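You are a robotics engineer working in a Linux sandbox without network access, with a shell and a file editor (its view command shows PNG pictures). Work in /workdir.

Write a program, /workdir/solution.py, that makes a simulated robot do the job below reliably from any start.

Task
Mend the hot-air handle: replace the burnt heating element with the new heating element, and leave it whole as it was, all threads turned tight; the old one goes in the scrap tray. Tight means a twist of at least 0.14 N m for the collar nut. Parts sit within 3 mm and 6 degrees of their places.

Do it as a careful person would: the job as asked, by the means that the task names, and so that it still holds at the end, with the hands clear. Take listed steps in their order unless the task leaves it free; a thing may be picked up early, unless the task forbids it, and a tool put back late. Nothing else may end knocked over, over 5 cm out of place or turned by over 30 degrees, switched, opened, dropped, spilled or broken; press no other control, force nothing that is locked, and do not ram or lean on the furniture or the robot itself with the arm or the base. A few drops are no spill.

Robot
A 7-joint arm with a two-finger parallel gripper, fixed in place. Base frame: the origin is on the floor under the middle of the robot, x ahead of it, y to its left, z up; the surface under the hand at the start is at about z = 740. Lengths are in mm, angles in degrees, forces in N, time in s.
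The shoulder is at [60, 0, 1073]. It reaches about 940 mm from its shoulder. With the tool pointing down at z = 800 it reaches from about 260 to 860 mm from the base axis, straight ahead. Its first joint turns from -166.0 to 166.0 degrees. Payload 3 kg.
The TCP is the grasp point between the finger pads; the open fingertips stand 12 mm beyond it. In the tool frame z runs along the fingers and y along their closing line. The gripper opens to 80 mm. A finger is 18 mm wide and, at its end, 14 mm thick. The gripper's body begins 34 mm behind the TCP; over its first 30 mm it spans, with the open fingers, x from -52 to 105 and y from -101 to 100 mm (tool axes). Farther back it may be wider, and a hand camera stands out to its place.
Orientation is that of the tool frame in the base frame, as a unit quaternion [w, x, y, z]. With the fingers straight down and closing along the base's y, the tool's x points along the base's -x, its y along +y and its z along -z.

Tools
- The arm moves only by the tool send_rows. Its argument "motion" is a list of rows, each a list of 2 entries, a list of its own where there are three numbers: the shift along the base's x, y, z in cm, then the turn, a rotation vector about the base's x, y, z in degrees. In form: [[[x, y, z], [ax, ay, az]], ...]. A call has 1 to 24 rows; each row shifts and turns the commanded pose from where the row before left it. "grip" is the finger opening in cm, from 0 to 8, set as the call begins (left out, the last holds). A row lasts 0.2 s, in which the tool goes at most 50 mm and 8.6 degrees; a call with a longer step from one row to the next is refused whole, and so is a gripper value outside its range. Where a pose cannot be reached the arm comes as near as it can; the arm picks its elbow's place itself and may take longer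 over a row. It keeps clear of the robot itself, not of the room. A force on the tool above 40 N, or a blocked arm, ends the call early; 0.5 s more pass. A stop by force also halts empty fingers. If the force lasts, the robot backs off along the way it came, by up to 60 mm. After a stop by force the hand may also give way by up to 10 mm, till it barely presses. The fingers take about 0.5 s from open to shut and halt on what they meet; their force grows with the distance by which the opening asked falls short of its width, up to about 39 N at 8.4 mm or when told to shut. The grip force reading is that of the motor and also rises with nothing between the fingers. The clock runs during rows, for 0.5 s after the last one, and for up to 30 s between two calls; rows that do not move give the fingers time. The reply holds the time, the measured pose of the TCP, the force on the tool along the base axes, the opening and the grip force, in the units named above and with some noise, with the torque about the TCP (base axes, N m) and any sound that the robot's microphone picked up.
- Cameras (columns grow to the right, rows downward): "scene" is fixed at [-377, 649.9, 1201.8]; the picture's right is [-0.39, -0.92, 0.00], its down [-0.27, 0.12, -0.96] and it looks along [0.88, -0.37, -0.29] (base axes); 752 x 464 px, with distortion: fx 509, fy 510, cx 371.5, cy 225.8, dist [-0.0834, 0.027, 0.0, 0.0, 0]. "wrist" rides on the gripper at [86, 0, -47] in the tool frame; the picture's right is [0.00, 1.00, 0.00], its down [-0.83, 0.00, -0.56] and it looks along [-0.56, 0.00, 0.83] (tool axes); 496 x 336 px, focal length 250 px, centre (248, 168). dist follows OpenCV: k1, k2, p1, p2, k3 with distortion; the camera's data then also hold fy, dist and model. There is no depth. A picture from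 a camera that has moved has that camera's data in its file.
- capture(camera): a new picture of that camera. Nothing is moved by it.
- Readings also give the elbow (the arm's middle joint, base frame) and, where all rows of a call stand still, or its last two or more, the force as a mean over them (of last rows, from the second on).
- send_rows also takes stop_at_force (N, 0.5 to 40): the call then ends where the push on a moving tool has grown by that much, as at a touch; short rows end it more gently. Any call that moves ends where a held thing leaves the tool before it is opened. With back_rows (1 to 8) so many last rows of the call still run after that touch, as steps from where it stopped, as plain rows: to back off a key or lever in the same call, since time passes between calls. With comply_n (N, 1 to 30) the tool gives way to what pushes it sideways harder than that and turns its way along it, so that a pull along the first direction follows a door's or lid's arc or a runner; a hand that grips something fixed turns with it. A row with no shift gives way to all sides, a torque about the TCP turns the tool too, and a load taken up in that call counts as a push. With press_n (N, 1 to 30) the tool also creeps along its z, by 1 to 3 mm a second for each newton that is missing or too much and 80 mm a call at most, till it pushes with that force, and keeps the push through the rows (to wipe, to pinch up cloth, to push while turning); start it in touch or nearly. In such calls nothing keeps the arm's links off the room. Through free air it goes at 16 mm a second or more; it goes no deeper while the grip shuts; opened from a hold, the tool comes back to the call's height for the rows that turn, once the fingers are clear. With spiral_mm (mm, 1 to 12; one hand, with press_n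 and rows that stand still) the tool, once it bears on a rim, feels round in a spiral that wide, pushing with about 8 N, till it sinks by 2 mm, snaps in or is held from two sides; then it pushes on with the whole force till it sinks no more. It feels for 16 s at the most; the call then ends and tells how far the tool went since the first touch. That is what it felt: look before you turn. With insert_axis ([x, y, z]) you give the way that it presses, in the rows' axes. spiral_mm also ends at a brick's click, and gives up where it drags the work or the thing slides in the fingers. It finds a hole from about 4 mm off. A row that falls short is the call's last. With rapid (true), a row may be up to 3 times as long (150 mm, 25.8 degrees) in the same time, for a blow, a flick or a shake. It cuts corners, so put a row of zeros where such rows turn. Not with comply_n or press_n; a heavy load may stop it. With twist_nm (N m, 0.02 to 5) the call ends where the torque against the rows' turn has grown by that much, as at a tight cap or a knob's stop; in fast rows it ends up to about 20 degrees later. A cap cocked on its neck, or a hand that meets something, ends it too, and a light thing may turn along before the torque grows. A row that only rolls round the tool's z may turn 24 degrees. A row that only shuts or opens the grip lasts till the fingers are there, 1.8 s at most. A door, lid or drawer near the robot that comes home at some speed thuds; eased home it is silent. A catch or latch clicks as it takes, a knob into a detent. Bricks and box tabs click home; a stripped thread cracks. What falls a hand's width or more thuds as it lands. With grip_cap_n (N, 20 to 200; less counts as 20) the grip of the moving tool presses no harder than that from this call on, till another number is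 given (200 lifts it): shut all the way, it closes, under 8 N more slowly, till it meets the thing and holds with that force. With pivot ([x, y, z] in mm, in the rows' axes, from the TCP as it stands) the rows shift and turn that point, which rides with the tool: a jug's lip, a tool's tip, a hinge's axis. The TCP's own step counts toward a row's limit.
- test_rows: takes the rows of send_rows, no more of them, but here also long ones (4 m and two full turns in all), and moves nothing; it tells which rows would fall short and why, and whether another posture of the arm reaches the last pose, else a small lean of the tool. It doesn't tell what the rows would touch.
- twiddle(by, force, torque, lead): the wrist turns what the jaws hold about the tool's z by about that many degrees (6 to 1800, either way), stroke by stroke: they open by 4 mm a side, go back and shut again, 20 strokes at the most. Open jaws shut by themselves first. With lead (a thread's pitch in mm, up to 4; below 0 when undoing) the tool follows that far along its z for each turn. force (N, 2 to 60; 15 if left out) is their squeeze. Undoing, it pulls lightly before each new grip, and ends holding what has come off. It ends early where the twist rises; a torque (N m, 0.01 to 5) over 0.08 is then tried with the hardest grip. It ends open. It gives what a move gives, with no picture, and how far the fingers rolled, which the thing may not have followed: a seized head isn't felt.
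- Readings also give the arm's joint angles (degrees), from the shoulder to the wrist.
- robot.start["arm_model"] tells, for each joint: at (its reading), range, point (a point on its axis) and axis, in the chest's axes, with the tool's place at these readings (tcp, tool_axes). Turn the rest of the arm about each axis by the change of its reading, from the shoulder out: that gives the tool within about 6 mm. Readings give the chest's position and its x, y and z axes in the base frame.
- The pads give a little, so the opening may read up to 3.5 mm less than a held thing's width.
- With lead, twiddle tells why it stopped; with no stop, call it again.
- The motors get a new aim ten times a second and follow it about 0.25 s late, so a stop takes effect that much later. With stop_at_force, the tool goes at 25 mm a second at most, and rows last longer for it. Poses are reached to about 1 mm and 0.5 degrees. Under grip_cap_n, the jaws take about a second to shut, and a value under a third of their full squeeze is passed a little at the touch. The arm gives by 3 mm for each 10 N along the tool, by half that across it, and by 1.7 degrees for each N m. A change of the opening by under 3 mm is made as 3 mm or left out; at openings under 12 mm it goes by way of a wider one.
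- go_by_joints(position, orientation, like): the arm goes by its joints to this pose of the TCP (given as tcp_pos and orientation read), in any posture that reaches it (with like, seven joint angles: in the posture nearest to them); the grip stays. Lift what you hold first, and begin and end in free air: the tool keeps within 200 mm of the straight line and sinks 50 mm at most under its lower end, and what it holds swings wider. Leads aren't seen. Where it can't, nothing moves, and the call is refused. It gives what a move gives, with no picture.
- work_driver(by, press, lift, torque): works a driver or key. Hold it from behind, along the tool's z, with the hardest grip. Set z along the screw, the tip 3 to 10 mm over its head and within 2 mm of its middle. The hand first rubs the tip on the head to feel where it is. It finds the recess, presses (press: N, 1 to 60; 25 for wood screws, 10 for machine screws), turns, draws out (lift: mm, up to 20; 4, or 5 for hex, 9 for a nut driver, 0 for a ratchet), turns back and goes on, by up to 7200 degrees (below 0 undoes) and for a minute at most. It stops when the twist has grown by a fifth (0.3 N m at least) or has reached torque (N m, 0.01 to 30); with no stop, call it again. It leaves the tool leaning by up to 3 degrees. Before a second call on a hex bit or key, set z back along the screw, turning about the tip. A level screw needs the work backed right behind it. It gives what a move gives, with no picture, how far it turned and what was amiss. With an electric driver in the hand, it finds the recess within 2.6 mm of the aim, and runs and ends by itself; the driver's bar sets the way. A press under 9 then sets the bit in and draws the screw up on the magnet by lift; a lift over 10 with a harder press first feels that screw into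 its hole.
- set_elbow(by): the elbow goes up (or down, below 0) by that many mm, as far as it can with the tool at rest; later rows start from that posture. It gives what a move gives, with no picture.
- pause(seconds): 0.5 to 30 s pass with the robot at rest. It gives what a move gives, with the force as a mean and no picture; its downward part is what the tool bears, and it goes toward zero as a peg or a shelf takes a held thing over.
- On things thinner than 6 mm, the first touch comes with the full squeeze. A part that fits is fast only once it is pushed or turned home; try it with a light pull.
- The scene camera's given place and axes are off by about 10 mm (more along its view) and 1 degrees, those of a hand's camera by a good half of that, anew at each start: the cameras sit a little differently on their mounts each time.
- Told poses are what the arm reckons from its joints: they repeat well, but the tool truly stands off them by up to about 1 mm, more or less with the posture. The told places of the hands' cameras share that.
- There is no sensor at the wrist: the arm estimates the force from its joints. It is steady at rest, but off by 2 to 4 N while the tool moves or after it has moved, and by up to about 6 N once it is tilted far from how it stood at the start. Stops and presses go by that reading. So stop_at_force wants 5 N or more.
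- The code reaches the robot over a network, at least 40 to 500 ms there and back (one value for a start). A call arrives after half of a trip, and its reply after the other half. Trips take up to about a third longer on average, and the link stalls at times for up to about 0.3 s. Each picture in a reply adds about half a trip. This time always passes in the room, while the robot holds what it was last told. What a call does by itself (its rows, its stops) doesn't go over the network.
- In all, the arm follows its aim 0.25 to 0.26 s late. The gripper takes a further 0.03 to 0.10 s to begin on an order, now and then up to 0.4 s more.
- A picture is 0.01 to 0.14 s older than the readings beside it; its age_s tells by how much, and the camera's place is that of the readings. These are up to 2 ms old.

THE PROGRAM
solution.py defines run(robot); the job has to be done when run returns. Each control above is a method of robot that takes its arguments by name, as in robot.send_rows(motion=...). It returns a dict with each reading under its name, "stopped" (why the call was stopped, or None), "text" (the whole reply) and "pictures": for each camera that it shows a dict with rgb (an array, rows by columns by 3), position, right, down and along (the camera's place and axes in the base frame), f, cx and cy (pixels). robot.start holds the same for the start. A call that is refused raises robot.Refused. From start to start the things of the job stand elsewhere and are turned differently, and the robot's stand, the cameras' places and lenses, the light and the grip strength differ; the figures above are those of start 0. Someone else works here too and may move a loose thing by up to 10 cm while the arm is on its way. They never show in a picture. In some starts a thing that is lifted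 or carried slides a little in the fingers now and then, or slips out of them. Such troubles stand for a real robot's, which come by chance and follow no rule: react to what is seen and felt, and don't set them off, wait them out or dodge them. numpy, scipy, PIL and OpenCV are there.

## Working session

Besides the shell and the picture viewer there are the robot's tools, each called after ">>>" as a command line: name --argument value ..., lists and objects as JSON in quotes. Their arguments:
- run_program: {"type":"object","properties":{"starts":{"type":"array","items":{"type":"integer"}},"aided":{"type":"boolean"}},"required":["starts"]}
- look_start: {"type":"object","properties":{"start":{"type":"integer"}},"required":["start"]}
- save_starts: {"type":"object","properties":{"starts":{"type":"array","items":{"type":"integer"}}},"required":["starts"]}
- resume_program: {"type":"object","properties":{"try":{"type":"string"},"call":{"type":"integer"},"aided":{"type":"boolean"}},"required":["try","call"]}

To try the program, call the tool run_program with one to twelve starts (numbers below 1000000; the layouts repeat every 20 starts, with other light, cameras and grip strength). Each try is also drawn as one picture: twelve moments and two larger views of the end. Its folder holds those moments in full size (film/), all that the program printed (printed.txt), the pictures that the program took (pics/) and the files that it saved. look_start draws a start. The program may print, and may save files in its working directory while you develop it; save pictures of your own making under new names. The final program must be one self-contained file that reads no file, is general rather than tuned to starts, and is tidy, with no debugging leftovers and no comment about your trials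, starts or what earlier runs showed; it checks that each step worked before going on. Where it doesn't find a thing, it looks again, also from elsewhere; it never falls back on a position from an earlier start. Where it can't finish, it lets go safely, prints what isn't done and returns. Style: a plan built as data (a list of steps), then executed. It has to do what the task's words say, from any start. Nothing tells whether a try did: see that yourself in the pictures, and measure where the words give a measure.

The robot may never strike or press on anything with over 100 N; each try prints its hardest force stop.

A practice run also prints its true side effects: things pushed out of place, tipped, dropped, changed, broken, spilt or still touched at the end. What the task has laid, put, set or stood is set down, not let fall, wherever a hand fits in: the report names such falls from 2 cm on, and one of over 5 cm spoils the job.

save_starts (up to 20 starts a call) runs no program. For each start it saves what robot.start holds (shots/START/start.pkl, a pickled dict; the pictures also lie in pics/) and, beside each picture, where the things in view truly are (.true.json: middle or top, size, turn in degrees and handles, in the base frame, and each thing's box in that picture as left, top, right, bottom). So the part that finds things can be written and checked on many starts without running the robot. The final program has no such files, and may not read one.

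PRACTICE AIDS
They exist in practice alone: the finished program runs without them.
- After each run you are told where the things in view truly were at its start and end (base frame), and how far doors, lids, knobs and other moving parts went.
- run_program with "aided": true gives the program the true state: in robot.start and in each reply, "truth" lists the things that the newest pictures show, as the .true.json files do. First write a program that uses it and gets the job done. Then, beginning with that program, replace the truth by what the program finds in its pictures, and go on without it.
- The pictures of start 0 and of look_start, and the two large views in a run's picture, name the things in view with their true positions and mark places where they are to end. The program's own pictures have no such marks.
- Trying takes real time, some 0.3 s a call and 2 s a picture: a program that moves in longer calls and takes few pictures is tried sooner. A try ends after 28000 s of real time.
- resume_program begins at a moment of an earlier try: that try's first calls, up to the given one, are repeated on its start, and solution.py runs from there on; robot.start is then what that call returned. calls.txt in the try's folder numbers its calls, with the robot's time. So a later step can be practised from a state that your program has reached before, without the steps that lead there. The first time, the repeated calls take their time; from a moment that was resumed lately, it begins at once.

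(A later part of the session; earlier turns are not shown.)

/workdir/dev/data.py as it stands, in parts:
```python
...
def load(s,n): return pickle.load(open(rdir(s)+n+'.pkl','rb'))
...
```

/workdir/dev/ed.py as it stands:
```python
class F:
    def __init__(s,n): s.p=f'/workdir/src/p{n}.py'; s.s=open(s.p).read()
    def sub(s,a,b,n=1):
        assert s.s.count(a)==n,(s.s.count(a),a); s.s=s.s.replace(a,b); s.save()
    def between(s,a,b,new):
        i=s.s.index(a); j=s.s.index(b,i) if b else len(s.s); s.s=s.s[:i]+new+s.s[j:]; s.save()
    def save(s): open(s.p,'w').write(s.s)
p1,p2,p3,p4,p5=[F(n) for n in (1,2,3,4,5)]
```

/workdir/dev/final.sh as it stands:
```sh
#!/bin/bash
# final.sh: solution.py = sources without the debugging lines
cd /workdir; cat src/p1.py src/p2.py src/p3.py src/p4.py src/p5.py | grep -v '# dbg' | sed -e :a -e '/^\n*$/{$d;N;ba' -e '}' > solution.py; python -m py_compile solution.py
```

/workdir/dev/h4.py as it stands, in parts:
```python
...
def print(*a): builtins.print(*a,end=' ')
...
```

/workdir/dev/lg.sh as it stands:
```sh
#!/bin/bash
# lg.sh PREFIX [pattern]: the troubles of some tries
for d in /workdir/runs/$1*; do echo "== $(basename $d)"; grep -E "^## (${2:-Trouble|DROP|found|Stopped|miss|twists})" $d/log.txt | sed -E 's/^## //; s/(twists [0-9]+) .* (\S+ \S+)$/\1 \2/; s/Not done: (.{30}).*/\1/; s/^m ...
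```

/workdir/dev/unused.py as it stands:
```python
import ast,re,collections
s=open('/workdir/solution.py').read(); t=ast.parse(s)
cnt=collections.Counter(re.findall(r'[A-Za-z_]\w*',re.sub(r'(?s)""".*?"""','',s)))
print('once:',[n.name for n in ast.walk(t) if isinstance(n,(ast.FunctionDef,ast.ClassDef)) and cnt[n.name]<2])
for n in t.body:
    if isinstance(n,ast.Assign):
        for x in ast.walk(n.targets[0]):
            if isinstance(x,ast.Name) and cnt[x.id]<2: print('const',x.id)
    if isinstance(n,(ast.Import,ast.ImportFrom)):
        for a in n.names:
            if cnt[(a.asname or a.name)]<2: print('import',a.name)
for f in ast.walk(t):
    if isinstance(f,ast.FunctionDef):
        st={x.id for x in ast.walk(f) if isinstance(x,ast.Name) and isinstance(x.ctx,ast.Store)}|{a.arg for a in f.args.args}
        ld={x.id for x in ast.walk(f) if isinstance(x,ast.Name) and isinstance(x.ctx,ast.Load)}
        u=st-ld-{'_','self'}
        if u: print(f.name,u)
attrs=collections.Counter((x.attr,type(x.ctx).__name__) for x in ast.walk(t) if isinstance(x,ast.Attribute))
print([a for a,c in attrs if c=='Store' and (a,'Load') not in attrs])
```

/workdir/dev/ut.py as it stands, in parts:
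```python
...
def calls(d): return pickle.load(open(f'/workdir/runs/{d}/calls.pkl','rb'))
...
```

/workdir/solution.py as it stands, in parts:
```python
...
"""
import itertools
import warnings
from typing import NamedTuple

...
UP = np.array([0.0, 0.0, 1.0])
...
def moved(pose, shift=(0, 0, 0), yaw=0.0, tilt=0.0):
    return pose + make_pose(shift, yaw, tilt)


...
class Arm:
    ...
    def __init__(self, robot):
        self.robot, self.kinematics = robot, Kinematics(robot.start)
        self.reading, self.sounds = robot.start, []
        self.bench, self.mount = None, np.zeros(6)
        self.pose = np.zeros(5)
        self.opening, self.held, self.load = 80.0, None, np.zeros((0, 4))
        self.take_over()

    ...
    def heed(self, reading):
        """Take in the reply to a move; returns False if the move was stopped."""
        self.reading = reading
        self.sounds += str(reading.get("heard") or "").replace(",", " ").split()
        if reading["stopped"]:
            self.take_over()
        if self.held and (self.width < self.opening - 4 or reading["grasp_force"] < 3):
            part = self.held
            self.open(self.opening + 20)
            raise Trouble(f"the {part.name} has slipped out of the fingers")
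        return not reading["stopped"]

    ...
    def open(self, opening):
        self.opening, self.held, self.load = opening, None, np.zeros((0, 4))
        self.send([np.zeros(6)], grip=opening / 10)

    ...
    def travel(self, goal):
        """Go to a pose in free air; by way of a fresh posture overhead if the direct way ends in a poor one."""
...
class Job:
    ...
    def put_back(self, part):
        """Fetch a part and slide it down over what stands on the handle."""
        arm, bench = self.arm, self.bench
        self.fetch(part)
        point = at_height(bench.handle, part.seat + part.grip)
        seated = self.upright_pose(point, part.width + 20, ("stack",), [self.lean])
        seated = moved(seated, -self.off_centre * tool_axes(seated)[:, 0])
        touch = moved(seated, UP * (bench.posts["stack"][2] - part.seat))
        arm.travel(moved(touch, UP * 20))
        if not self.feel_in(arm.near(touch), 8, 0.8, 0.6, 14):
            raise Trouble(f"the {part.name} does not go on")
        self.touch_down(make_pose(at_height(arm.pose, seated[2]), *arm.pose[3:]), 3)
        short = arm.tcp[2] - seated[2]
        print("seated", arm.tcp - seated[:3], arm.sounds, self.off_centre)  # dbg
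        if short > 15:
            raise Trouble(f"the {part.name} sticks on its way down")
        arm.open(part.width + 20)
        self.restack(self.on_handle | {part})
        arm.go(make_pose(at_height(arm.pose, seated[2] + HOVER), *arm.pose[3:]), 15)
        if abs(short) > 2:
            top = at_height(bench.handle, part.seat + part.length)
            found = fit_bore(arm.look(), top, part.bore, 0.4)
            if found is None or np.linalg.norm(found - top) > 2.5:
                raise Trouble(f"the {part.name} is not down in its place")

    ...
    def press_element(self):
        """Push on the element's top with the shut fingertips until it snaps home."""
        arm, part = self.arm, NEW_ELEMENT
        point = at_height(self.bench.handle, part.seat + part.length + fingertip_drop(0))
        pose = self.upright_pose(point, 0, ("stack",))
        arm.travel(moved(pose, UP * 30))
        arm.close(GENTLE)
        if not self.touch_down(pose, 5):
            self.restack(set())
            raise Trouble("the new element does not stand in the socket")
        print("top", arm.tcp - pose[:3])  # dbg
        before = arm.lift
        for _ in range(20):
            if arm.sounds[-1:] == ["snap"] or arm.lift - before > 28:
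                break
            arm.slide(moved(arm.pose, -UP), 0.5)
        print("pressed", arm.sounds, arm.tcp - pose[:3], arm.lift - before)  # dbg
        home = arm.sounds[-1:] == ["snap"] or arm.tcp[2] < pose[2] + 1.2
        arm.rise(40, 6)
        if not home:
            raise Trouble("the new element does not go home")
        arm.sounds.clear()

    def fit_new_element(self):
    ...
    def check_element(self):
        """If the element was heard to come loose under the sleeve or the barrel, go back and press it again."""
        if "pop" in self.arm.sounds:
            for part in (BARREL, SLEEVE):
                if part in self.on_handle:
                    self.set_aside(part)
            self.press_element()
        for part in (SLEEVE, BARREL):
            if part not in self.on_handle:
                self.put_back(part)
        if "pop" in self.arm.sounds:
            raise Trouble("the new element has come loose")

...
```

>>> run_program --starts '[80,81,82,83,84,85,86,87,88,89,90,91]'

```text
start 80: the program ran to its end; ended at 692 s after 386 calls; force stops 0; side effects: none; picture: runs/038_start80/film.png
truly, at the start (base frame, mm): steel barrel middle [327.0, 426.0, 896.0], turned -45.0 degrees; new heating element middle [224.0, 421.0, 747.0], turned 5.0 degrees; collar nut middle [327.0, 426.0, 856.0], turned -45.0 degrees; scrap top [454.0, 408.0, 744.0], turned -48.0 degrees; washer middle [376.0, 151.0, 752.0], turned -45.0 degrees; washer middle [406.0, 122.0, 752.0], turned -45.0 degrees; washer middle [346.0, 181.0, 752.0], turned -45.0 degrees; washer middle [436.0, 92.0, 752.0], turned -45.0 degrees; new screen middle [449.0, 194.0, 752.0], turned -45.0 degrees; end fence middle [500.0, 68.0, 750.0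], turned 135.0 degrees
truly, at the end (base frame, mm): steel barrel middle [327.0, 426.0, 896.0], turned -45.0 degrees; collar nut middle [327.0, 426.0, 856.0], turned -24.0 degrees; burnt heating element middle [445.0, 402.0, 752.0], turned -48.0 degrees; scrap top [454.0, 408.0, 744.0], turned -48.0 degrees; scrap tray middle [454.0, 408.0, 754.0], turned -48.0 degrees; leaflet middle [552.0, 586.0, 873.0], turned -44.0 degrees; parts mat middle [365.0, 554.0, 752.0], turned -39.0 degrees; open smartphone middle [512.0, 257.0, 754.0], turned -45.0 degrees; new screen middle [449.0, 194.0, 752.0], turned -45.0 degrees; parts mat middle [486.0, 231.0, 745.0], turned -45.0 degrees; washer middle [346.0, 181.0, 752.0], turned -45.0 degrees; red silicone pad middle [575.0, 320.0, 753.0], turned -45.0 degrees
The handle is mended.

start 81: the program ran to its end; ended at 827 s after 384 calls; force stops 0; side effects: none; picture: runs/038_start81/film.png
truly, at the start (base frame, mm): steel barrel middle [256.0, 496.0, 896.0], turned -45.0 degrees; new heating element middle [206.0, 676.0, 747.0], turned -149.0 degrees; collar nut middle [256.0, 496.0, 856.0], turned -45.0 degrees; scrap top [370.0, 464.0, 744.0], turned -41.0 degrees; scrap tray middle [370.0, 464.0, 754.0], turned -41.0 degrees; washer middle [276.0, 252.0, 752.0], turned -45.0 degrees; new screen middle [378.0, 265.0, 752.0], turned -45.0 degrees; open smartphone middle [441.0, 328.0, 754.0], turned -45.0 degrees; washer middle [305.0, 222.0, 752.0], turned -45.0 degrees; parts mat middle [415.0, 302.0, 745.0], turned -45.0 degrees; washer middle [335.0, 192.0, 752.0], turned -45.0 degrees; red silicone pad middle [504.0, 391.0, 753.0], turned -45.0 degrees; leaflet middle [469.0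, 652.0, 873.0], turned -43.0 degrees; washer middle [365.0, 163.0, 752.0], turned -45.0 degrees; parts mat middle [172.0, 586.0, 752.0], turned -57.0 degrees
truly, at the end (base frame, mm): steel barrel middle [256.0, 497.0, 896.0], turned -45.0 degrees; collar nut middle [256.0, 496.0, 856.0], turned -22.0 degrees; burnt heating element middle [363.0, 461.0, 752.0], turned -41.0 degrees; scrap top [370.0, 464.0, 744.0], turned -41.0 degrees; scrap tray middle [370.0, 464.0, 754.0], turned -41.0 degrees; leaflet middle [469.0, 652.0, 873.0], turned -43.0 degrees; open smartphone middle [441.0, 328.0, 754.0], turned -45.0 degrees; parts mat middle [172.0, 586.0, 752.0], turned -57.0 degrees; red silicone pad middle [504.0, 391.0, 753.0], turned -45.0 degrees; parts mat middle [415.0, 302.0, 745.0], turned -45.0 degrees; new screen middle [378.0, 265.0, 752.0], turned -45.0 degrees; washer middle [276.0, 252.0, 752.0], turned -45.0 degrees
The handle is mended.

start 82: the program ran to its end; ended at 934 s after 523 calls; force stops 0; side effects: none; picture: runs/038_start82/film.png
truly, at the start (base frame, mm): steel barrel middle [256.0, 567.0, 896.0], turned -45.0 degrees; new heating element middle [314.0, 636.0, 747.0], turned 89.0 degrees; collar nut middle [256.0, 567.0, 856.0], turned -45.0 degrees; scrap top [382.0, 548.0, 744.0], turned -47.0 degrees
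truly, at the end (base frame, mm): steel barrel middle [256.0, 567.0, 896.0], turned -47.0 degrees; collar nut middle [256.0, 567.0, 856.0], turned -24.0 degrees; burnt heating element middle [380.0, 549.0, 752.0], turned -47.0 degrees; scrap top [381.0, 548.0, 744.0], turned -47.0 degrees; scrap tray middle [381.0, 548.0, 754.0], turned -47.0 degrees; open smartphone middle [441.0, 399.0, 754.0], turned -45.0 degrees; red silicone pad middle [504.0, 462.0, 753.0], turned -45.0 degrees; parts mat middle [415.0, 373.0, 745.0], turned -45.0 degrees; leaflet middle [514.0, 764.0, 873.0], turned -44.0 degrees; new screen middle [378.0, 336.0, 752.0], turned -45.0 degrees; parts mat middle [297.0, 752.0, 752.0], turned -72.0 degrees; washer middle [276.0, 323.0, 752.0], turned -45.0 degrees
Trouble: the sleeve has slipped out of the fingers.
Trouble: the barrel has slipped out of the fingers.
The handle is mended.

start 83: the program ran to its end; ended at 1003 s after 502 calls; force stops 0; side effects: none; picture: runs/038_start83/film.png
truly, at the start (base frame, mm): steel barrel middle [256.0, 496.0, 896.0], turned -45.0 degrees; new heating element middle [277.0, 635.0, 747.0], turned 138.0 degrees; collar nut middle [256.0, 496.0, 856.0], turned -45.0 degrees; scrap top [368.0, 467.0, 744.0], turned -36.0 degrees; open smartphone middle [441.0, 328.0, 754.0], turned -45.0 degrees; new screen middle [378.0, 265.0, 752.0], turned -45.0 degrees; parts mat middle [415.0, 302.0, 745.0], turned -45.0 degrees; end fence middle [430.0, 139.0, 750.0], turned 135.0 degrees; red silicone pad middle [504.0, 391.0, 753.0], turned -45.0 degrees; washer middle [365.0, 163.0, 752.0], turned -45.0 degrees; washer middle [335.0, 192.0, 752.0], turned -45.0 degrees;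 clamp bar middle [528.0, 83.0, 745.0], turned 45.0 degrees; washer middle [305.0, 222.0, 752.0], turned -45.0 degrees
truly, at the end (base frame, mm): steel barrel middle [256.0, 497.0, 896.0], turned -46.0 degrees; collar nut middle [256.0, 496.0, 856.0], turned -14.0 degrees; burnt heating element middle [363.0, 463.0, 752.0], turned -37.0 degrees; scrap top [368.0, 467.0, 744.0], turned -36.0 degrees; scrap tray middle [368.0, 467.0, 754.0], turned -36.0 degrees; leaflet middle [486.0, 667.0, 873.0], turned -42.0 degrees; parts mat middle [192.0, 597.0, 752.0], turned -32.0 degrees; open smartphone middle [441.0, 328.0, 754.0], turned -45.0 degrees; red silicone pad middle [504.0, 391.0, 753.0], turned -45.0 degrees; parts mat middle [415.0, 302.0, 745.0], turned -45.0 degrees; new screen middle [378.0, 265.0, 752.0], turned -45.0 degrees; washer middle [276.0, 252.0, 752.0], turned -45.0 degrees; washer middle [305.0, 222.0, 752.0], turned -45.0 degrees; washer middle [335.0, 192.0, 752.0], turned -45.0 degrees; washer middle [365.0, 163.0, 752.0], turned -45.0 degrees
Trouble: the barrel has slipped out of the fingers.
The handle is mended.

start 84: the program ran to its end; ended at 1305 s after 695 calls; force stops 0; side effects: none; picture: runs/038_start84/film.png
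truly, at the start (base frame, mm): steel barrel middle [326.0, 638.0, 896.0], turned -45.0 degrees; new heating element middle [280.0, 733.0, 748.0], turned 39.0 degrees; collar nut middle [326.0, 638.0, 856.0], turned -45.0 degrees; scrap top [437.0, 608.0, 744.0], turned -47.0 degrees
truly, at the end (base frame, mm): steel barrel middle [326.0, 638.0, 896.0], turned -46.0 degrees; collar nut middle [326.0, 638.0, 856.0], turned 4.0 degrees; burnt heating element middle [436.0, 610.0, 752.0], turned -167.0 degrees; scrap top [437.0, 608.0, 744.0], turned -47.0 degrees; scrap tray middle [437.0, 608.0, 754.0], turned -47.0 degrees; leaflet middle [553.0, 796.0, 873.0], turned -44.0 degrees; open smartphone middle [512.0, 470.0, 754.0], turned -45.0 degrees; parts mat middle [321.0, 767.0, 752.0], turned -47.0 degrees; new screen middle [449.0, 407.0, 752.0], turned -45.0 degrees; parts mat middle [486.0, 444.0, 745.0], turned -45.0 degrees; washer middle [346.0, 393.0, 752.0], turned -45.0 degrees; red silicone pad middle [575.0, 533.0, 753.0], turned -45.0 degrees
Trouble: the sleeve sticks on its way down.
Trouble: the sleeve has slipped out of the fingers.
The handle is mended.

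start 85: the program ran to its end; ended at 686 s after 392 calls; force stops 0; side effects: none; picture: runs/038_start85/film.png
truly, at the start (base frame, mm): steel barrel middle [291.0, 532.0, 896.0], turned -45.0 degrees; new heating element middle [361.0, 666.0, 749.0], turned -121.0 degrees; collar nut middle [291.0, 532.0, 856.0], turned -45.0 degrees; scrap top [405.0, 496.0, 744.0], turned -42.0 degrees
truly, at the end (base frame, mm): steel barrel middle [292.0, 532.0, 896.0], turned 45.0 degrees; collar nut middle [291.0, 532.0, 856.0], turned 59.0 degrees; burnt heating element middle [403.0, 497.0, 752.0], turned -42.0 degrees; scrap top [405.0, 496.0, 744.0], turned -42.0 degrees; scrap tray middle [405.0, 496.0, 754.0], turned -42.0 degrees; open smartphone middle [477.0, 363.0, 754.0], turned -45.0 degrees; leaflet middle [535.0, 725.0, 873.0], turned -43.0 degrees; red silicone pad middle [540.0, 426.0, 753.0], turned -45.0 degrees; parts mat middle [450.0, 337.0, 745.0], turned -45.0 degrees; parts mat middle [323.0, 703.0, 752.0], turned -32.0 degrees; new screen middle [414.0, 301.0, 752.0], turned -45.0 degrees; washer middle [311.0, 287.0, 752.0], turned -45.0 degrees; washer middle [341.0, 257.0, 752.0], turned -45.0 degrees; washer middle [371.0, 228.0, 752.0], turned -45.0 degrees; washer middle [400.0, 198.0, 752.0], turned -45.0 degrees
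The handle is mended.

start 86: the program ran to its end; ended at 792 s after 405 calls; force stops 0; side effects: none; picture: runs/038_start86/film.png
truly, at the start (base frame, mm): steel barrel middle [532.0, 70.0, 896.0], turned -90.0 degrees; new heating element middle [577.0, 171.0, 747.0], turned -119.0 degrees; collar nut middle [532.0, 70.0, 856.0], turned -90.0 degrees; scrap top [599.0, -31.0, 744.0], turned -86.0 degrees
truly, at the end (base frame, mm): steel barrel middle [533.0, 70.0, 896.0], turned -90.0 degrees; collar nut middle [532.0, 70.0, 856.0], turned -69.0 degrees; burnt heating element middle [590.0, -29.0, 752.0], turned -88.0 degrees; scrap top [599.0, -31.0, 744.0], turned -86.0 degrees; scrap tray middle [599.0, -31.0, 754.0], turned -86.0 degrees; parts mat middle [638.0, 79.0, 752.0], turned -92.0 degrees; leaflet middle [797.0, 27.0, 873.0], turned -88.0 degrees; open smartphone middle [544.0, -180.0, 754.0], turned -90.0 degrees; new screen middle [455.0, -180.0, 752.0], turned -90.0 degrees; washer middle [373.0, -117.0, 752.0], turned -90.0 degrees; parts mat middle [507.0, -180.0, 745.0], turned -90.0 degrees; red silicone pad middle [633.0, -180.0, 753.0], turned -90.0 degrees
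The handle is mended.

start 87: the program ran to its end; ended at 744 s after 433 calls; force stops 0; side effects: none; picture: runs/038_start87/film.png
truly, at the start (base frame, mm): steel barrel middle [682.0, 220.0, 896.0], turned -90.0 degrees; new heating element middle [742.0, 266.0, 748.0], turned -154.0 degrees; collar nut middle [682.0, 220.0, 856.0], turned -90.0 degrees; scrap top [733.0, 121.0, 744.0], turned -96.0 degrees; washer middle [523.0, 33.0, 752.0], turned -90.0 degrees; washer middle [523.0, -9.0, 752.0], turned -90.0 degrees; washer middle [523.0, -51.0, 752.0], turned -90.0 degrees
truly, at the end (base frame, mm): steel barrel middle [682.0, 220.0, 896.0], turned -90.0 degrees; collar nut middle [682.0, 220.0, 856.0], turned -53.0 degrees; burnt heating element middle [727.0, 128.0, 752.0], turned -126.0 degrees; scrap top [733.0, 121.0, 744.0], turned -96.0 degrees; scrap tray middle [733.0, 121.0, 754.0], turned -96.0 degrees; leaflet middle [957.0, 175.0, 873.0], turned -92.0 degrees; open smartphone middle [694.0, -30.0, 754.0], turned -90.0 degrees; parts mat middle [778.0, 327.0, 752.0], turned -102.0 degrees; parts mat middle [657.0, -30.0, 745.0], turned -90.0 degrees; new screen middle [605.0, -30.0, 752.0], turned -90.0 degrees; red silicone pad middle [783.0, -30.0, 753.0], turned -90.0 degrees; washer middle [523.0, 33.0, 752.0], turned -90.0 degrees; washer middle [523.0, -9.0, 752.0], turned -90.0 degrees; washer middle [523.0, -51.0, 752.0], turned -90.0 degrees; washer middle [523.0, -93.0, 752.0], turned -90.0 degrees
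The handle is mended.

start 88: the program ran to its end; ended at 749 s after 406 calls; force stops 0; side effects: none; picture: runs/038_start88/film.png
truly, at the start (base frame, mm): steel barrel middle [482.0, 170.0, 896.0], turned -90.0 degrees; new heating element middle [375.0, 89.0, 747.0], turned 28.0 degrees; collar nut middle [482.0, 170.0, 856.0], turned -90.0 degrees; scrap top [559.0, 66.0, 744.0], turned -85.0 degrees
truly, at the end (base frame, mm): steel barrel middle [482.0, 170.0, 896.0], turned -90.0 degrees; collar nut middle [482.0, 170.0, 856.0], turned -66.0 degrees; burnt heating element middle [553.0, 67.0, 752.0], turned -85.0 degrees; scrap top [559.0, 66.0, 744.0], turned -85.0 degrees; scrap tray middle [559.0, 66.0, 754.0], turned -85.0 degrees; parts mat middle [585.0, 239.0, 752.0], turned -120.0 degrees; leaflet middle [773.0, 136.0, 873.0], turned -88.0 degrees; open smartphone middle [494.0, -80.0, 754.0], turned -90.0 degrees; red silicone pad middle [583.0, -80.0, 753.0], turned -90.0 degrees; parts mat middle [457.0, -80.0, 745.0], turned -90.0 degrees; new screen middle [405.0, -80.0, 752.0], turned -90.0 degrees; washer middle [323.0, -17.0, 752.0], turned -90.0 degrees; washer middle [323.0, -59.0, 752.0], turned -90.0 degrees
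The handle is mended.

start 89: the program ran to its end; ended at 785 s after 395 calls; force stops 0; side effects: none; picture: runs/038_start89/film.png
truly, at the start (base frame, mm): steel barrel middle [326.0, 567.0, 896.0], turned -45.0 degrees; new heating element middle [273.0, 492.0, 747.0], turned 48.0 degrees; collar nut middle [326.0, 567.0, 856.0], turned -45.0 degrees; scrap top [421.0, 513.0, 744.0], turned -39.0 degrees
truly, at the end (base frame, mm): steel barrel middle [327.0, 567.0, 896.0], turned -45.0 degrees; collar nut middle [326.0, 567.0, 856.0], turned -27.0 degrees; burnt heating element middle [414.0, 513.0, 752.0], turned -70.0 degrees; scrap top [421.0, 513.0, 744.0], turned -39.0 degrees; scrap tray middle [421.0, 513.0, 754.0], turned -39.0 degrees; leaflet middle [547.0, 733.0, 873.0], turned -43.0 degrees; parts mat middle [291.0, 683.0, 752.0], turned -68.0 degrees; open smartphone middle [512.0, 399.0, 754.0], turned -45.0 degrees; red silicone pad middle [575.0, 462.0, 753.0], turned -45.0 degrees; parts mat middle [486.0, 373.0, 745.0], turned -45.0 degrees; new screen middle [449.0, 336.0, 752.0], turned -45.0 degrees; washer middle [346.0, 323.0, 752.0], turned -45.0 degrees
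The handle is mended.

start 90: the program ran to its end; ended at 700 s after 394 calls; force stops 0; side effects: none; picture: runs/038_start90/film.png
truly, at the start (base frame, mm): steel barrel middle [220.0, 532.0, 896.0], turned -45.0 degrees; new heating element middle [132.0, 673.0, 750.0], turned -75.0 degrees; collar nut middle [220.0, 532.0, 856.0], turned -45.0 degrees; scrap top [333.0, 503.0, 744.0], turned -51.0 degrees; new screen middle [343.0, 301.0, 752.0], turned -45.0 degrees; washer middle [270.0, 257.0, 752.0], turned -45.0 degrees; open smartphone middle [406.0, 364.0, 754.0], turned -45.0 degrees; washer middle [240.0, 287.0, 752.0], turned -45.0 degrees; washer middle [300.0, 228.0, 752.0], turned -45.0 degrees; parts mat middle [380.0, 337.0, 745.0], turned -45.0 degrees; washer middle [329.0, 198.0, 752.0], turned -45.0 degrees; end fence middle [394.0, 174.0, 750.0], turned 135.0 degrees; red silicone pad middle [469.0, 427.0, 753.0], turned -45.0 degrees; scrap tray middle [333.0, 503.0, 754.0], turned -51.0 degrees
truly, at the end (base frame, mm): steel barrel middle [220.0, 532.0, 896.0], turned -46.0 degrees; collar nut middle [220.0, 532.0, 856.0], turned -26.0 degrees; burnt heating element middle [327.0, 499.0, 752.0], turned -52.0 degrees; scrap top [333.0, 503.0, 744.0], turned -51.0 degrees; scrap tray middle [333.0, 503.0, 754.0], turned -51.0 degrees; leaflet middle [446.0, 692.0, 873.0], turned -47.0 degrees; open smartphone middle [406.0, 364.0, 754.0], turned -45.0 degrees; parts mat middle [183.0, 668.0, 752.0], turned -33.0 degrees; red silicone pad middle [469.0, 427.0, 753.0], turned -45.0 degrees; parts mat middle [380.0, 337.0, 745.0], turned -45.0 degrees; new screen middle [343.0, 301.0, 752.0], turned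 -45.0 degrees; washer middle [240.0, 287.0, 752.0], turned -45.0 degrees; washer middle [270.0, 257.0, 752.0], turned -45.0 degrees
The handle is mended.

start 91: the program ran to its end; ended at 722 s after 397 calls; force stops 0; side effects: none; picture: runs/038_start91/film.png
truly, at the start (base frame, mm): steel barrel middle [256.0, 567.0, 896.0], turned -45.0 degrees; new heating element middle [336.0, 658.0, 747.0], turned -52.0 degrees; collar nut middle [256.0, 567.0, 856.0], turned -45.0 degrees; scrap top [386.0, 564.0, 744.0], turned -44.0 degrees; new screen middle [378.0, 336.0, 752.0], turned -45.0 degrees; washer middle [365.0, 233.0, 752.0], turned -45.0 degrees; washer middle [335.0, 263.0, 752.0], turned -45.0 degrees; end fence middle [429.0, 210.0, 750.0], turned 135.0 degrees; open smartphone middle [441.0, 399.0, 754.0], turned -45.0 degrees; parts mat middle [415.0, 373.0, 745.0], turned -45.0 degrees; washer middle [276.0, 323.0, 752.0], turned -45.0 degrees; red silicone pad middle [504.0, 462.0, 753.0], turned -45.0 degrees; clamp bar middle [528.0, 154.0, 745.0], turned 45.0 degrees; clamp bar middle [486.0, 111.0, 745.0], turned 45.0 degrees
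truly, at the end (base frame, mm): steel barrel middle [256.0, 568.0, 896.0], turned -45.0 degrees; collar nut middle [256.0, 567.0, 856.0], turned -28.0 degrees; burnt heating element middle [379.0, 565.0, 752.0], turned -73.0 degrees; scrap top [386.0, 564.0, 744.0], turned -44.0 degrees; scrap tray middle [386.0, 564.0, 754.0], turned -44.0 degrees; leaflet middle [490.0, 739.0, 873.0], turned -42.0 degrees; open smartphone middle [441.0, 399.0, 754.0], turned -45.0 degrees; parts mat middle [137.0, 600.0, 752.0], turned -15.0 degrees; red silicone pad middle [504.0, 462.0, 753.0], turned -45.0 degrees; parts mat middle [415.0, 373.0, 745.0], turned -45.0 degrees; new screen middle [378.0, 336.0, 752.0], turned -45.0 degrees; washer middle [276.0, 323.0, 752.0], turned -45.0 degrees
The handle is mended.
```

```bash
cd /workdir && ls runs | tail -14 | tr '\n' ' ' && echo && bash dev/lg.sh 038 && grep -c "# dbg" solution.py
```

```text
037_start68 037_start73 038_start80 038_start81 038_start82 038_start83 038_start84 038_start85 038_start86 038_start87 038_start88 038_start89 038_start90 038_start91 
== 038_start80
twists 1100 0.03 0.44
== 038_start81
twists 1100 0.01 0.5
== 038_start82
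Trouble: the sleeve has slipped out of the fingers.
found sleeve [119.9 443.8 749.5] [44.6  1.   0. ] 0.73 [27 19 18]
found sleeve [ 86.8 576.9 749.2] [26.7  0.4  0. ] 0.84 [29 21 21]
Trouble: the barrel has slipped out of the fingers.
found barrel [255.6 439.3 778. ] [  0. -90.   0.] 0.82 [61 61 59]
miss
twists 1100 -0.02 0.57
== 038_start83
Trouble: the barrel has slipped out of the fingers.
found barrel [155.5 468.5 778. ] [  0. -90.   0.] 0.81 [59 59 58]
twists 1200 0.27 0.27
== 038_start84
11 miss
Trouble: the sleeve sticks on its way down.
found sleeve [149.9 561.1 749. ] [44.7  0.   0. ] 0.78 [28 21 16]
Trouble: the sleeve has slipped out of the fingers.
found sleeve [280.8 789.1 751.3] [97.2 -5.   0. ] 0.81 [47 26 18]
found sleeve [142.9 584.8 750.1] [-6.7  2.4  0. ] 0.72 [32 18 15]
twists 1380 0.34 0.26
== 038_start85
twists 1200 0.28 0.53
== 038_start86
twists 1300 0.18 0.35
== 038_start87
twists 1200 0.08 0.54
== 038_start88
twists 1100 -0.03 0.43
== 038_start89
twists 1100 -0.03 0.51
== 038_start90
twists 1100 -0.1 0.44
== 038_start91
twists 1200 0.23 0.29
19
```

```bash
cd /workdir && grep -n -B12 -A8 "sticks on" runs/038_start84/log.txt | cut -c1-220; echo; for s in 82 83 84; do grep -n -B3 "has slipped" runs/038_start$s/log.txt | cut -c1-220; echo; done
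```

```text
410-377 t669.0 slide<go<feel_in<put_back<carry_out {} p[323.5, 637.9, 967.4] F[1.7, 0.6, 0.8] Tz-0.1 w17.5 q[ 79  31 -14  90   9  59  17]  
411-378 t672.9 slide<feel_in<put_back<carry_out {'stop_at_force': 5} p[323.6, 637.2, 959.6] F[-1.7, 1.2, 1.3] Tz-0.08 w17.5 q[ 79  31 -14  91   9  58  16] stopped in row 15: the force on the tool changed by as much as wa
412-## miss [-1.3 -1.1 13.6] [-1.1 -0.1  0. ] [-0.3 -0.4 -0.2]
413-379 t674.2 slide<go<feel_in<put_back<carry_out {} p[323.8, 638.5, 967.5] F[0.0, 1.4, 0.5] Tz-0.07 w17.5 q[ 79  31 -14  90   8  59  17]  
414-380 t675.4 slide<go<feel_in<put_back<carry_out {} p[324.3, 639.4, 967.5] F[-0.2, 0.9, 1.0] Tz-0.08 w17.5 q[ 79  31 -14  90   8  59  17]  
415-381 t681.0 slide<feel_in<put_back<carry_out {'stop_at_force': 5} p[323.7, 639.3, 953.5] F[-2.1, 0.6, 1.0] Tz-0.12 w17.5 q[ 79  32 -14  90   8  57  17]  
416-382 t686.4 slide<feel_in<put_back<carry_out {'stop_at_force': 5} p[323.9, 638.6, 941.8] F[-0.2, 0.1, 2.0] Tz-0.04 w17.5 q[ 79  33 -14  91   8  56  17] stopped in row 23: the force on the tool changed by as much as wa
417-383 t688.8 slide<feel_in<put_back<carry_out {'stop_at_force': 9} p[323.6, 639.6, 940.3] F[-2.8, -0.2, 5.8] Tz-0.08 w17.5 q[ 79  33 -13  91   9  56  16]  
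418-## in [-1.3  1.3 -5.7]
419-384 t690.4 slide<touch_down<put_back<carry_out {'stop_at_force': 7} p[323.8, 639.4, 931.5] F[0.4, 0.2, 1.9] Tz-0.03 w17.5 q[ 78  34 -13  91   9  55  16] stopped in row 4: the force on the tool changed by as much as w
420-385 t692.5 slide<touch_down<put_back<carry_out {'stop_at_force': 8} p[323.9, 639.4, 931.3] F[-1.2, 0.1, 2.1] Tz0.0 w17.5 q[ 78  34 -13  91   9  55  16] stopped in row 6: the force on the tool changed by as much as wa
421-## seated [-1.   1.1 36.3] [] 0.13676431104815148
422:## Trouble: the sleeve sticks on its way down.
423-386 t695.9 slide<get_clear<carry_out {'stop_at_force': 25} p[324.0, 639.3, 991.1] F[-1.4, 0.2, -0.1] Tz-0.13 w17.5 q[ 78  30 -13  89   7  62  17]  
424-387 t698.5 slide<go<travel<set_down<get_clear<carry_out {} p[154.5, 567.8, 827.0] F[-0.1, 0.5, 0.5] Tz-0.08 w17.5 q[ 90  27  -9 121   8  32  29]  
425-388 t701.8 slide<touch_down<set_down<get_clear<carry_out {'stop_at_force': 7} p[154.9, 567.7, 785.8] F[-0.9, -1.2, 4.5] Tz-0.05 w17.5 q[ 89  32  -8 120   9  27  28]  
426-389 t703.9 slide<touch_down<set_down<get_clear<carry_out {'stop_at_force': 5} p[155.6, 568.1, 784.7] F[-0.2, 0.5, 2.4] Tz-0.1 w17.5 q[ 89  32  -8 120   9  27  29] stopped in row 7: the force on the tool changed by as
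427-## touch [0.9 0.7 7.7]
428-390 t705.0 open<set_down<get_clear<carry_out {'grip': 3.02} p[154.9, 566.9, 784.7] F[0.3, 0.8, 2.2] Tz-0.05 w30.4 q[ 89  32  -8 120   9  27  29]  
429-391 t706.8 slide<go<rise<get_clear<carry_out {} p[154.6, 567.5, 835.2] F[-0.8, 0.3, 0.7] Tz-0.11 w30.4 q[ 90  26  -9 121   7  32  30]  
430-392 t709.2 slide<go<<genexpr><withdraw<get_clear<carry_out {} p[154.7, 567.0, 1070.5] F[-0.1, 0.9, -0.1] Tz-0.03 w30.4 q[ 89   4  -8 112   0  62  34]  

331-306 t519.6 close<grip<take<take_up<fetch<put_back {'grip': 0, 'grip_cap_n': 20} p[143.4, 467.6, 777.8] F[-1.4, 0.6, 0.4] Tz0.05 w17.6 q[ 92  23  -9 140  13  16  24]  
332-307 t521.1 slide<go<rise<take_up<fetch<put_back {} p[142.8, 467.0, 815.9] F[-2.5, 1.8, -0.4] Tz0.01 w0.0 q[ 94  17 -12 141  10  21  27] stopped in row 5: the held thing left the tool; the commanded pose is now the me
333-308 t522.2 open<heed<slide<go<rise<take_up {'grip': 3.7600000000000002} p[143.2, 467.1, 816.2] F[-1.5, 0.4, -0.9] Tz0.01 w38.1 q[ 94  17 -12 141  10  21  27]  
334:## Trouble: the sleeve has slipped out of the fingers.
--
441-405 t691.9 close<grip<take<take_up<fetch<put_back {'grip': 0, 'grip_cap_n': 20} p[255.5, 438.8, 785.2] F[-1.4, 0.2, 1.8] Tz0.08 w22.1 q[ 45  23  17 139 -21  18  36]  
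442-406 t693.5 slide<go<rise<take_up<fetch<put_back {} p[255.7, 438.7, 826.6] F[-0.9, 0.7, 0.9] Tz-0.05 w9.2 q[ 42  17  21 140 -16  23  32] stopped in row 6: the held thing left the tool; the commanded pose is now the me
443-407 t694.6 open<heed<slide<go<rise<take_up {'grip': 4.21} p[255.4, 438.7, 826.7] F[-0.8, 0.9, -1.5] Tz-0.03 w41.7 q[ 42  17  21 140 -16  23  32]  
444:## Trouble: the barrel has slipped out of the fingers.

333-307 t587.2 close<grip<take<take_up<fetch<put_back {'grip': 0, 'grip_cap_n': 20} p[157.0, 468.6, 785.7] F[1.9, 0.2, 0.2] Tz0.22 w22.0 q[ 61  23  14 139 -17  18  46]  
334-308 t588.9 slide<go<rise<take_up<fetch<put_back {} p[156.5, 467.7, 824.4] F[1.2, 0.0, 0.2] Tz0.04 w10.5 q[ 58  16  18 141 -13  23  42] stopped in row 5: the held thing left the tool; the commanded pose is now the mea
335-309 t590.0 open<heed<slide<go<rise<take_up {'grip': 4.2} p[156.7, 467.6, 824.4] F[0.7, -0.3, 0.4] Tz0.08 w41.9 q[ 58  16  18 141 -13  23  42]  
336:## Trouble: the barrel has slipped out of the fingers.

479-437 t801.5 slide<go<rise<take_up<fetch<put_back {} p[267.1, 708.6, 816.6] F[-2.0, 1.7, 1.1] Tz-0.03 w18.2 q[73 52  1 77 -1 50 89]  
480-438 t803.7 slide<go<travel<put_back<carry_out {} p[266.4, 708.8, 966.8] F[-0.4, 0.0, 1.3] Tz-0.16 w2.3 q[72 40  1 74 -1 64 89] stopped in row 6: the held thing left the tool; the commanded pose is now the measured on
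481-439 t804.9 open<heed<slide<go<travel<put_back {'grip': 3.8200000000000003} p[266.3, 708.8, 966.9] F[-0.4, 0.1, 1.4] Tz-0.17 w38.0 q[72 40  1 74 -1 64 89]  
482:## Trouble: the sleeve has slipped out of the fingers.
```

View /workdir/runs/038_start84/film.png

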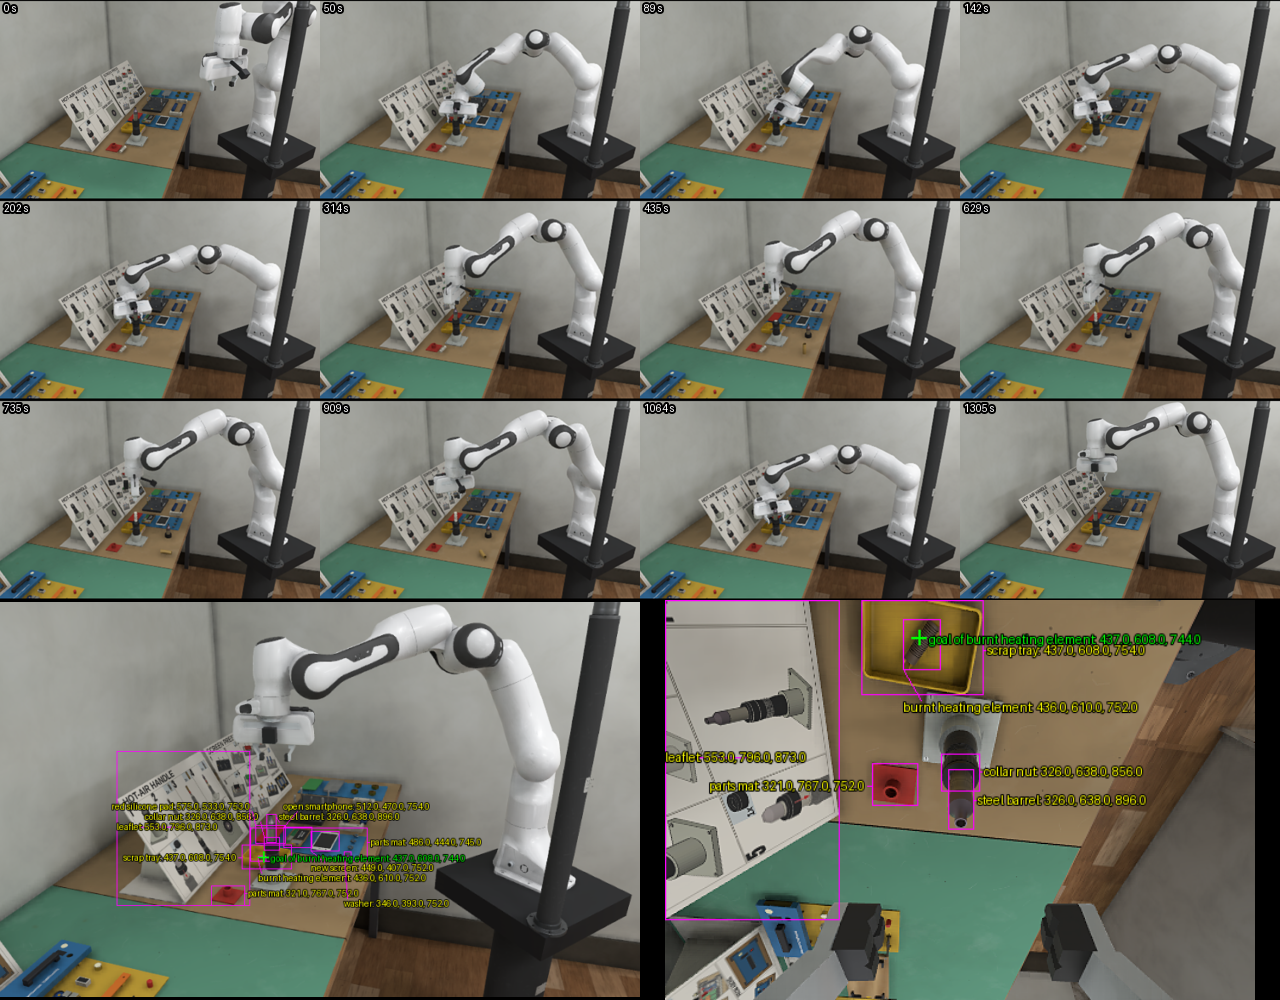

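```bash
cd /workdir && sed -n '355,411p' runs/038_start84/log.txt | grep -E "^##|take_up|travel<put_back" | cut -c1-170; echo ...; sed -n '430,760p' runs/038_start84/log.txt | grep -E "^##" | cut -c1-170
```

```text
## pressed ['pop', 'snap'] [-0.2 -0.4  0.5] 14.5
335 t596.1 slide<go<travel<hover<take_up<fetch {} p[155.1, 567.2, 827.2] F[-0.7, 0.8, 1.2] Tz-0.12 w0.0 q[ 94  27 -13 121  11  31  27]  
336 t597.3 open<hover<take_up<fetch<put_back<carry_out {'grip': 3.8} p[155.4, 567.2, 827.2] F[-0.7, 0.8, 1.2] Tz-0.12 w38.0 q[ 94  27 -13 121  11  32  27]  
337 t598.7 look<check_standing<take_up<fetch<put_back<carry_out {'seconds': 0.5} p[155.4, 567.3, 827.2] F[-0.7, 0.8, 1.2] Tz-0.13 w38.0 q[ 94  27 -13 121  11  31  27]  
338 PIC look<check_standing<take_up<fetch<put_back<carry_out []
## bore [-0.1 -0.1] 1.0
339 t602.4 slide<descend<take<take_up<fetch<put_back {'stop_at_force': 10} p[155.5, 567.2, 777.0] F[-1.3, 0.9, 1.4] Tz-0.06 w38.0 q[ 91  34 -10 120  13  26  25]  
340 t603.6 trim<descend<take<take_up<fetch<put_back {} p[154.4, 567.8, 777.2] F[-0.7, 0.9, 0.1] Tz-0.15 w38.0 q[ 92  34 -11 119  13  27  26]  
341 t605.4 close<grip<take<take_up<fetch<put_back {'grip': 0, 'grip_cap_n': 20} p[154.4, 567.9, 777.2] F[-0.6, 0.8, 0.1] Tz-0.16 w18.2 q[ 92  34 -11 119  13  27  26]  
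342 t607.4 slide<go<rise<take_up<fetch<put_back {} p[155.5, 567.3, 817.0] F[-0.3, 1.3, 0.9] Tz-0.17 w17.6 q[ 92  28 -11 121  11  30  27]  
343 t608.9 slide<go<travel<put_back<carry_out {} p[155.1, 567.3, 856.6] F[-1.5, 0.5, 0.5] Tz-0.06 w17.6 q[ 93  23 -13 122   9  35  28]  
344 t611.4 slide<go<travel<put_back<carry_out {} p[325.2, 638.2, 966.0] F[-2.3, 2.5, 2.2] Tz-0.13 w17.5 q[ 80  31 -16  90  10  59  16]  
## miss [ 0.  -0.1 18.6] [0. 0. 0.] [0.3 0.4 0. ]
## miss [-0.2  0.2 18.5] [-0.1  0.6  0. ] [ 0.4 -0.5  0.1]
## miss [ 0.5  0.6 18.2] [0.6 0.4 0. ] [-0.6  0.  -0.1]
## miss [ 0.5 -0.3 18.3] [ 0.7 -0.3  0. ] [-0.6 -0.   0. ]
## miss [-0.7 -0.7 18.5] [-0.7 -0.5  0. ] [-0.3 -0.3 -0.3]
## miss [ 0.5  1.1 18.4] [-0.3  0.9  0. ] [ 0.2  0.1 -0.4]
## miss [-0.6  0.4 18.4] [-0.9  0.1  0. ] [ 0.1  0.1 -0.2]
## miss [-0.3 -1.  18.4] [ 0.1 -1.   0. ] [-0.5 -0.2 -0.3]
## miss [-0.3  1.5 18.4] [-0.3  1.   0. ] [ 0.2  0.3 -0.4]
## miss [ 1.3  0.1 18.4] [1.1 0.1 0. ] [ 0.1 -0.6  0.1]
...
## found sleeve [149.9 561.1 749. ] [44.7  0.   0. ] 0.78 [28 21 16]
## raise [166.4 577.4 757.9 224.7  20. ] [260.1 704.4 790.2 208.7 -70. ]
## touch [-0.  -0.2  0.9]
## bore [-1.1  0.3] 1.0
## Trouble: the sleeve has slipped out of the fingers.
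## found sleeve [280.8 789.1 751.3] [97.2 -5.   0. ] 0.81 [47 26 18]
## grip [281.1 786.8 759.7  97.2  15. ] 30.0 0.0 0.0 lay [143.5 580.5 759.7 172.   15. ]
## touch [-0.1  0.2  0.2]
## found sleeve [142.9 584.8 750.1] [-6.7  2.4  0. ] 0.72 [32 18 15]
## raise [164.7 582.3 756.3 173.3  20. ] [277.9 555.2 789.2 158.1 -67.6]
## touch [0.1 0.1 1.7]
## bore [-1.1  0.1] 0.83
## in [-0.3 -0.1 -7.6]
## seated [ 0.  -0.5 -0.2] ['thud'] -0.1948971291597272
## bore [ 0.1 -0.3] 1.0
## in [-0.3 -1.1 -7.2]
## seated [-0.5 -0.7  0. ] ['thud'] 0.4540895582267247
## twists 1380 0.0 0.01 0.06 0.01 -0.03 -0.02 0.0 -0.09 -0.04 -0.03 0.01 0.01 -0.02 0.04 -0.04 -0.03 -0.01 -0.02 0.23 0.04 0.26 0.06 0.34 0.26
## The handle is mended.
```

```bash
cd /workdir && for s in 80 81 82 83 84 85 86 87 88 89 90 91; do L=runs/038_start$s/log.txt; echo "$s $(grep -m1 '^## lying' $L | cut -c10-) | $(grep '^## held again' $L | tail -1 | awk '{printf "%.2f",$NF}') $(grep '^## holes' $L | tail -1| awk '{printf "%.2f",$NF}') | $(grep '^## tray' $L | cut -c4- | tr '\n' ' ') $(grep '^## in tray' $L | cut -c4-| tr '\n' ' ') | $(grep '^## pressed' $L | cut -c12-)"; done; grep -l TRACE runs/038*/log.txt
```

```text
80 [223.4 418.  747.4  94.9   0.3  -5. ] 3.06 0.97 0.33 | 0.95 1.00 | tray 0.85 0.0  in tray 698  | ['pop', 'snap'] [-0.2  0.1  0.4] 11.0
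81 [205.1 679.1 748.2 301.7  -0.3   0. ] 5.97 0.9 0.46 | 0.77 1.00 | tray 0.93 0.0  in tray 630  | ['pop', 'snap'] [0.2 0.5 1.2] 12.3
82 [317.6 635.7 747.8 179.   -0.4   0. ] 6.27 1.0 0.3 | 0.73 1.00 | tray 0.89 0.0  in tray 569  | ['pop', 'snap'] [0.7 0.5 0.5] 14.4
83 [279.5 638.1 747.5 227.9  -0.1  -5. ] 5.35 0.86 0.33 | 0.89 1.00 | tray 0.91 0.0  in tray 630  | ['pop', 'snap'] [0.2 0.1 0.6] 11.4
['pop', 'snap'] [-0.3 -0.   0.4] 0.0
84 [276.7 735.7 747.5 309.    0.1 -85. ] 1.71 0.95 0.33 | 0.85 1.00 | tray 0.84 0.0  in tray 657  | ['pop', 'snap'] [-0.2 -0.4  0.5] 14.5
85 [357.5 666.8 750.3 329.6  -6.2   0. ] 5.03 0.95 0.16 | 0.74 1.00 | tray 0.91 0.0  in tray 648  | ['pop', 'snap'] [ 0.2 -0.4  0.1] 14.5
86 [574.4 172.7 747.4 331.4   0.3   0. ] 1.93 1.0 0.33 | 0.76 1.00 | tray 0.9 0.0  in tray 618  | ['pop', 'snap'] [0.5 0.1 0.7] 11.899999999999999
87 [740.5 268.6 748.2 296.5  -0.2   0. ] 4.69 1.0 0.26 | 0.94 1.00 | tray 0.85 0.0  in tray 621  | ['pop', 'snap'] [0.6 0.1 0.2] 14.5
88 [376.6  85.8 747.7 117.6   0.1  -5. ] 6.41 1.0 0.07 | 0.95 1.00 | tray 0.9 0.0  in tray 647  | ['pop', 'snap'] [ 0.1 -0.1  0.4] 12.3
89 [275.9 489.7 747.2 138.7   0.6  -5. ] 2.97 0.93 0.3 | 0.92 1.00 | tray 0.87 0.0  in tray 619  | ['pop', 'snap'] [0.  0.4 0.4] 13.0
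90 [128.2 672.5 749.5  16.2   4.2   0. ] 2.35 0.97 0.33 | 0.83 1.00 | tray 0.9 0.0  in tray 587  | ['pop', 'snap'] [0.3 0.2 0.7] 18.0
91 [333.4 655.9 747.6  38.1   0.2   0. ] 1.13 1.0 0.25 | 0.76 1.00 | tray 0.92 0.0  in tray 601  | ['pop', 'snap'] [1.  0.4 0.6] 13.0
```

```bash
cd /workdir && grep -nE "^##|pop|snap|thud" runs/038_start83/log.txt | sed -n '14,60p' | cut -c1-240
```

```text
247:## lying [-26.7 538.7 747.9   9.2  -0.1  10. ] 6.73 1.0 0.47
248:## stereo [-26.7 538.7 747.9   9.2  -0.    7.7] 1.0
263:## lying [-28.  546.3 747.6   9.2  -0.1 -50. ] 6.1 1.0 0.57
264:## stereo [-28.  546.3 747.6   9.2  -0.1 -49.8] 0.9779411764705882
271:## held [-27.9 546.4 747.6   9.2  -0.1 -51.2] 1.0
281:## socket [ -0.7  -0.3 121.4] -0.45962551393287754 1.0 [263.9 495.8 887.9 174.4  45.1]
282:## held again [-26.9 546.6 747.6   9.3  -0.1 -50.7] 0.8928571428571429
288:## in [ 0.6  0.1 -4.2]
295:## top [-0.1 -0.3  1.6]
302:281 t536.1 slide<press_element<fit_new_element<carry_out {} p[255.8, 496.7, 921.6] F[-0.6, -5.0, 12.9] Tz0.1 w0.0 q[ 54  10  13 129  -3  40  26]  snap
303:## pressed ['pop', 'snap'] [0.2 0.1 0.6] 11.4
309:## bore [0.1 0.3] 1.0
319:## in [-0.1 -0.3 -8. ]
322:## seated [-0.2  0.  -0.1] [] 0.3896103479684271
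330:## bore [0.5 0.4] 0.89
336:## Trouble: the barrel has slipped out of the fingers.
360:## found barrel [155.5 468.5 778. ] [  0. -90.   0.] 0.81 [59 59 58]
365:## bore [ 0.8 -1.2] 0.89
376:## in [ 0.4  0.1 -8. ]
377:347 t661.4 slide<touch_down<put_back<carry_out {'stop_at_force': 7} p[256.4, 497.0, 915.3] F[0.9, -0.4, 2.7] Tz-0.04 w22.0 q[ 50  11  17 130  -5  39  27] stopped in row 11: the force on the tool changed by as much as was asked; the comm
378:348 t664.2 slide<touch_down<put_back<carry_out {'stop_at_force': 8} p[256.3, 496.8, 907.3] F[2.9, -0.7, -1.2] Tz0.24 w22.0 q[ 51  12  17 130  -5  38  27]  snap
380:## seated [ 0.5  0.4 -0.2] ['pop', 'snap'] 0.05785432095073819
395:## touch [-0.5  0.2  0.2]
400:## bore [0.1 0.6] 1.0
414:## touch [ 0.8 -0.4  0.5]
419:## bore [-0.5 -0.3] 1.0
425:## top [-0.3 -0.   0.4]
426:## pressed ['pop', 'snap'] [-0.3 -0.   0.4] 0.0
432:## bore [0.1 0.1] 1.0
441:## in [ 0.1  0.1 -7.8]
444:## seated [ 0.   0.2 -0.4] [] -0.5404139019625213
452:## bore [ 0.  -0.3] 1.0
461:## in [ 0.1 -0.3 -7.4]
464:## seated [ 0.  -0.   0.3] [] -0.25332230491355007
543:## twists 1200 0.0 0.01 -0.11 0.02 -0.04 -0.02 0.04 0.09 -0.15 -0.02 0.0 0.27 0.27
547:## The handle is mended.
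```

```bash
cd /workdir && cat > dev/k4.py <<'E'
from ed import *
p1.sub("import itertools\n","import itertools\nimport re\n")
p4.sub("""        self.reading, self.sounds = robot.start, []
""","""        self.reading = robot.start
        self.click = None  # the last sound of an element leaving its socket ("pop") or going home ("snap")
""")
p4.sub("""        self.sounds += str(reading.get("heard") or "").replace(",", " ").split()
""","""        self.click = [self.click, *re.findall("pop|snap", str(reading.get("heard")))][-1]
""")
p5.sub('arm.sounds[-1:] == ["snap"]','arm.click == "snap"',2)
p5.sub("        arm.sounds.clear()\n","        arm.click = None\n")
p5.sub('if "pop" in self.arm.sounds:','if self.arm.click == "pop":',2)
p5.sub("arm.sounds","arm.click",2)
p5.sub("arm.travel(moved(touch, UP * 20))","arm.travel(moved(touch, UP * 30))")
E
cd dev && python k4.py && cd .. && grep -n "sounds\|\.click" src/p?.py | cut -c1-150; bash dev/final.sh && python dev/unused.py; wc -l solution.py; grep -c "dbg\|harness\|pickle\|open(" solution.py; grep -n "open(" solution.py | grep -v "arm.open\|self.open\|def open"; awk 'length>120' solution.py | wc -l; python - <<'E'
import pickle,collections,glob
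c=collections.Counter()
for d in glob.glob('/workdir/runs/038*/calls.pkl'):
    for n,k,r in pickle.load(open(d,'rb')):
        if r.get('heard'): c[repr(r['heard'])]+=1
print(c)
E
```

```text
src/p4.py:30:        self.click = None  # the last sound of an element leaving its socket ("pop") or going home ("snap")
src/p4.py:83:        self.click = [self.click, *re.findall("pop|snap", str(reading.get("heard")))][-1]
src/p5.py:398:        print("seated", arm.tcp - seated[:3], arm.click, self.off_centre)  # dbg
src/p5.py:720:            if arm.click == "snap" or arm.lift - before > 28:
src/p5.py:723:        print("pressed", arm.click, arm.tcp - pose[:3], arm.lift - before)  # dbg
src/p5.py:724:        home = arm.click == "snap" or arm.tcp[2] < pose[2] + 1.2
src/p5.py:728:        arm.click = None
src/p5.py:738:        if self.arm.click == "pop":
src/p5.py:746:        if self.arm.click == "pop":
once: ['run']
[]
1854 solution.py
13
0
Counter({"'pop'": 13, "'snap'": 13, "'thud'": 1})
```

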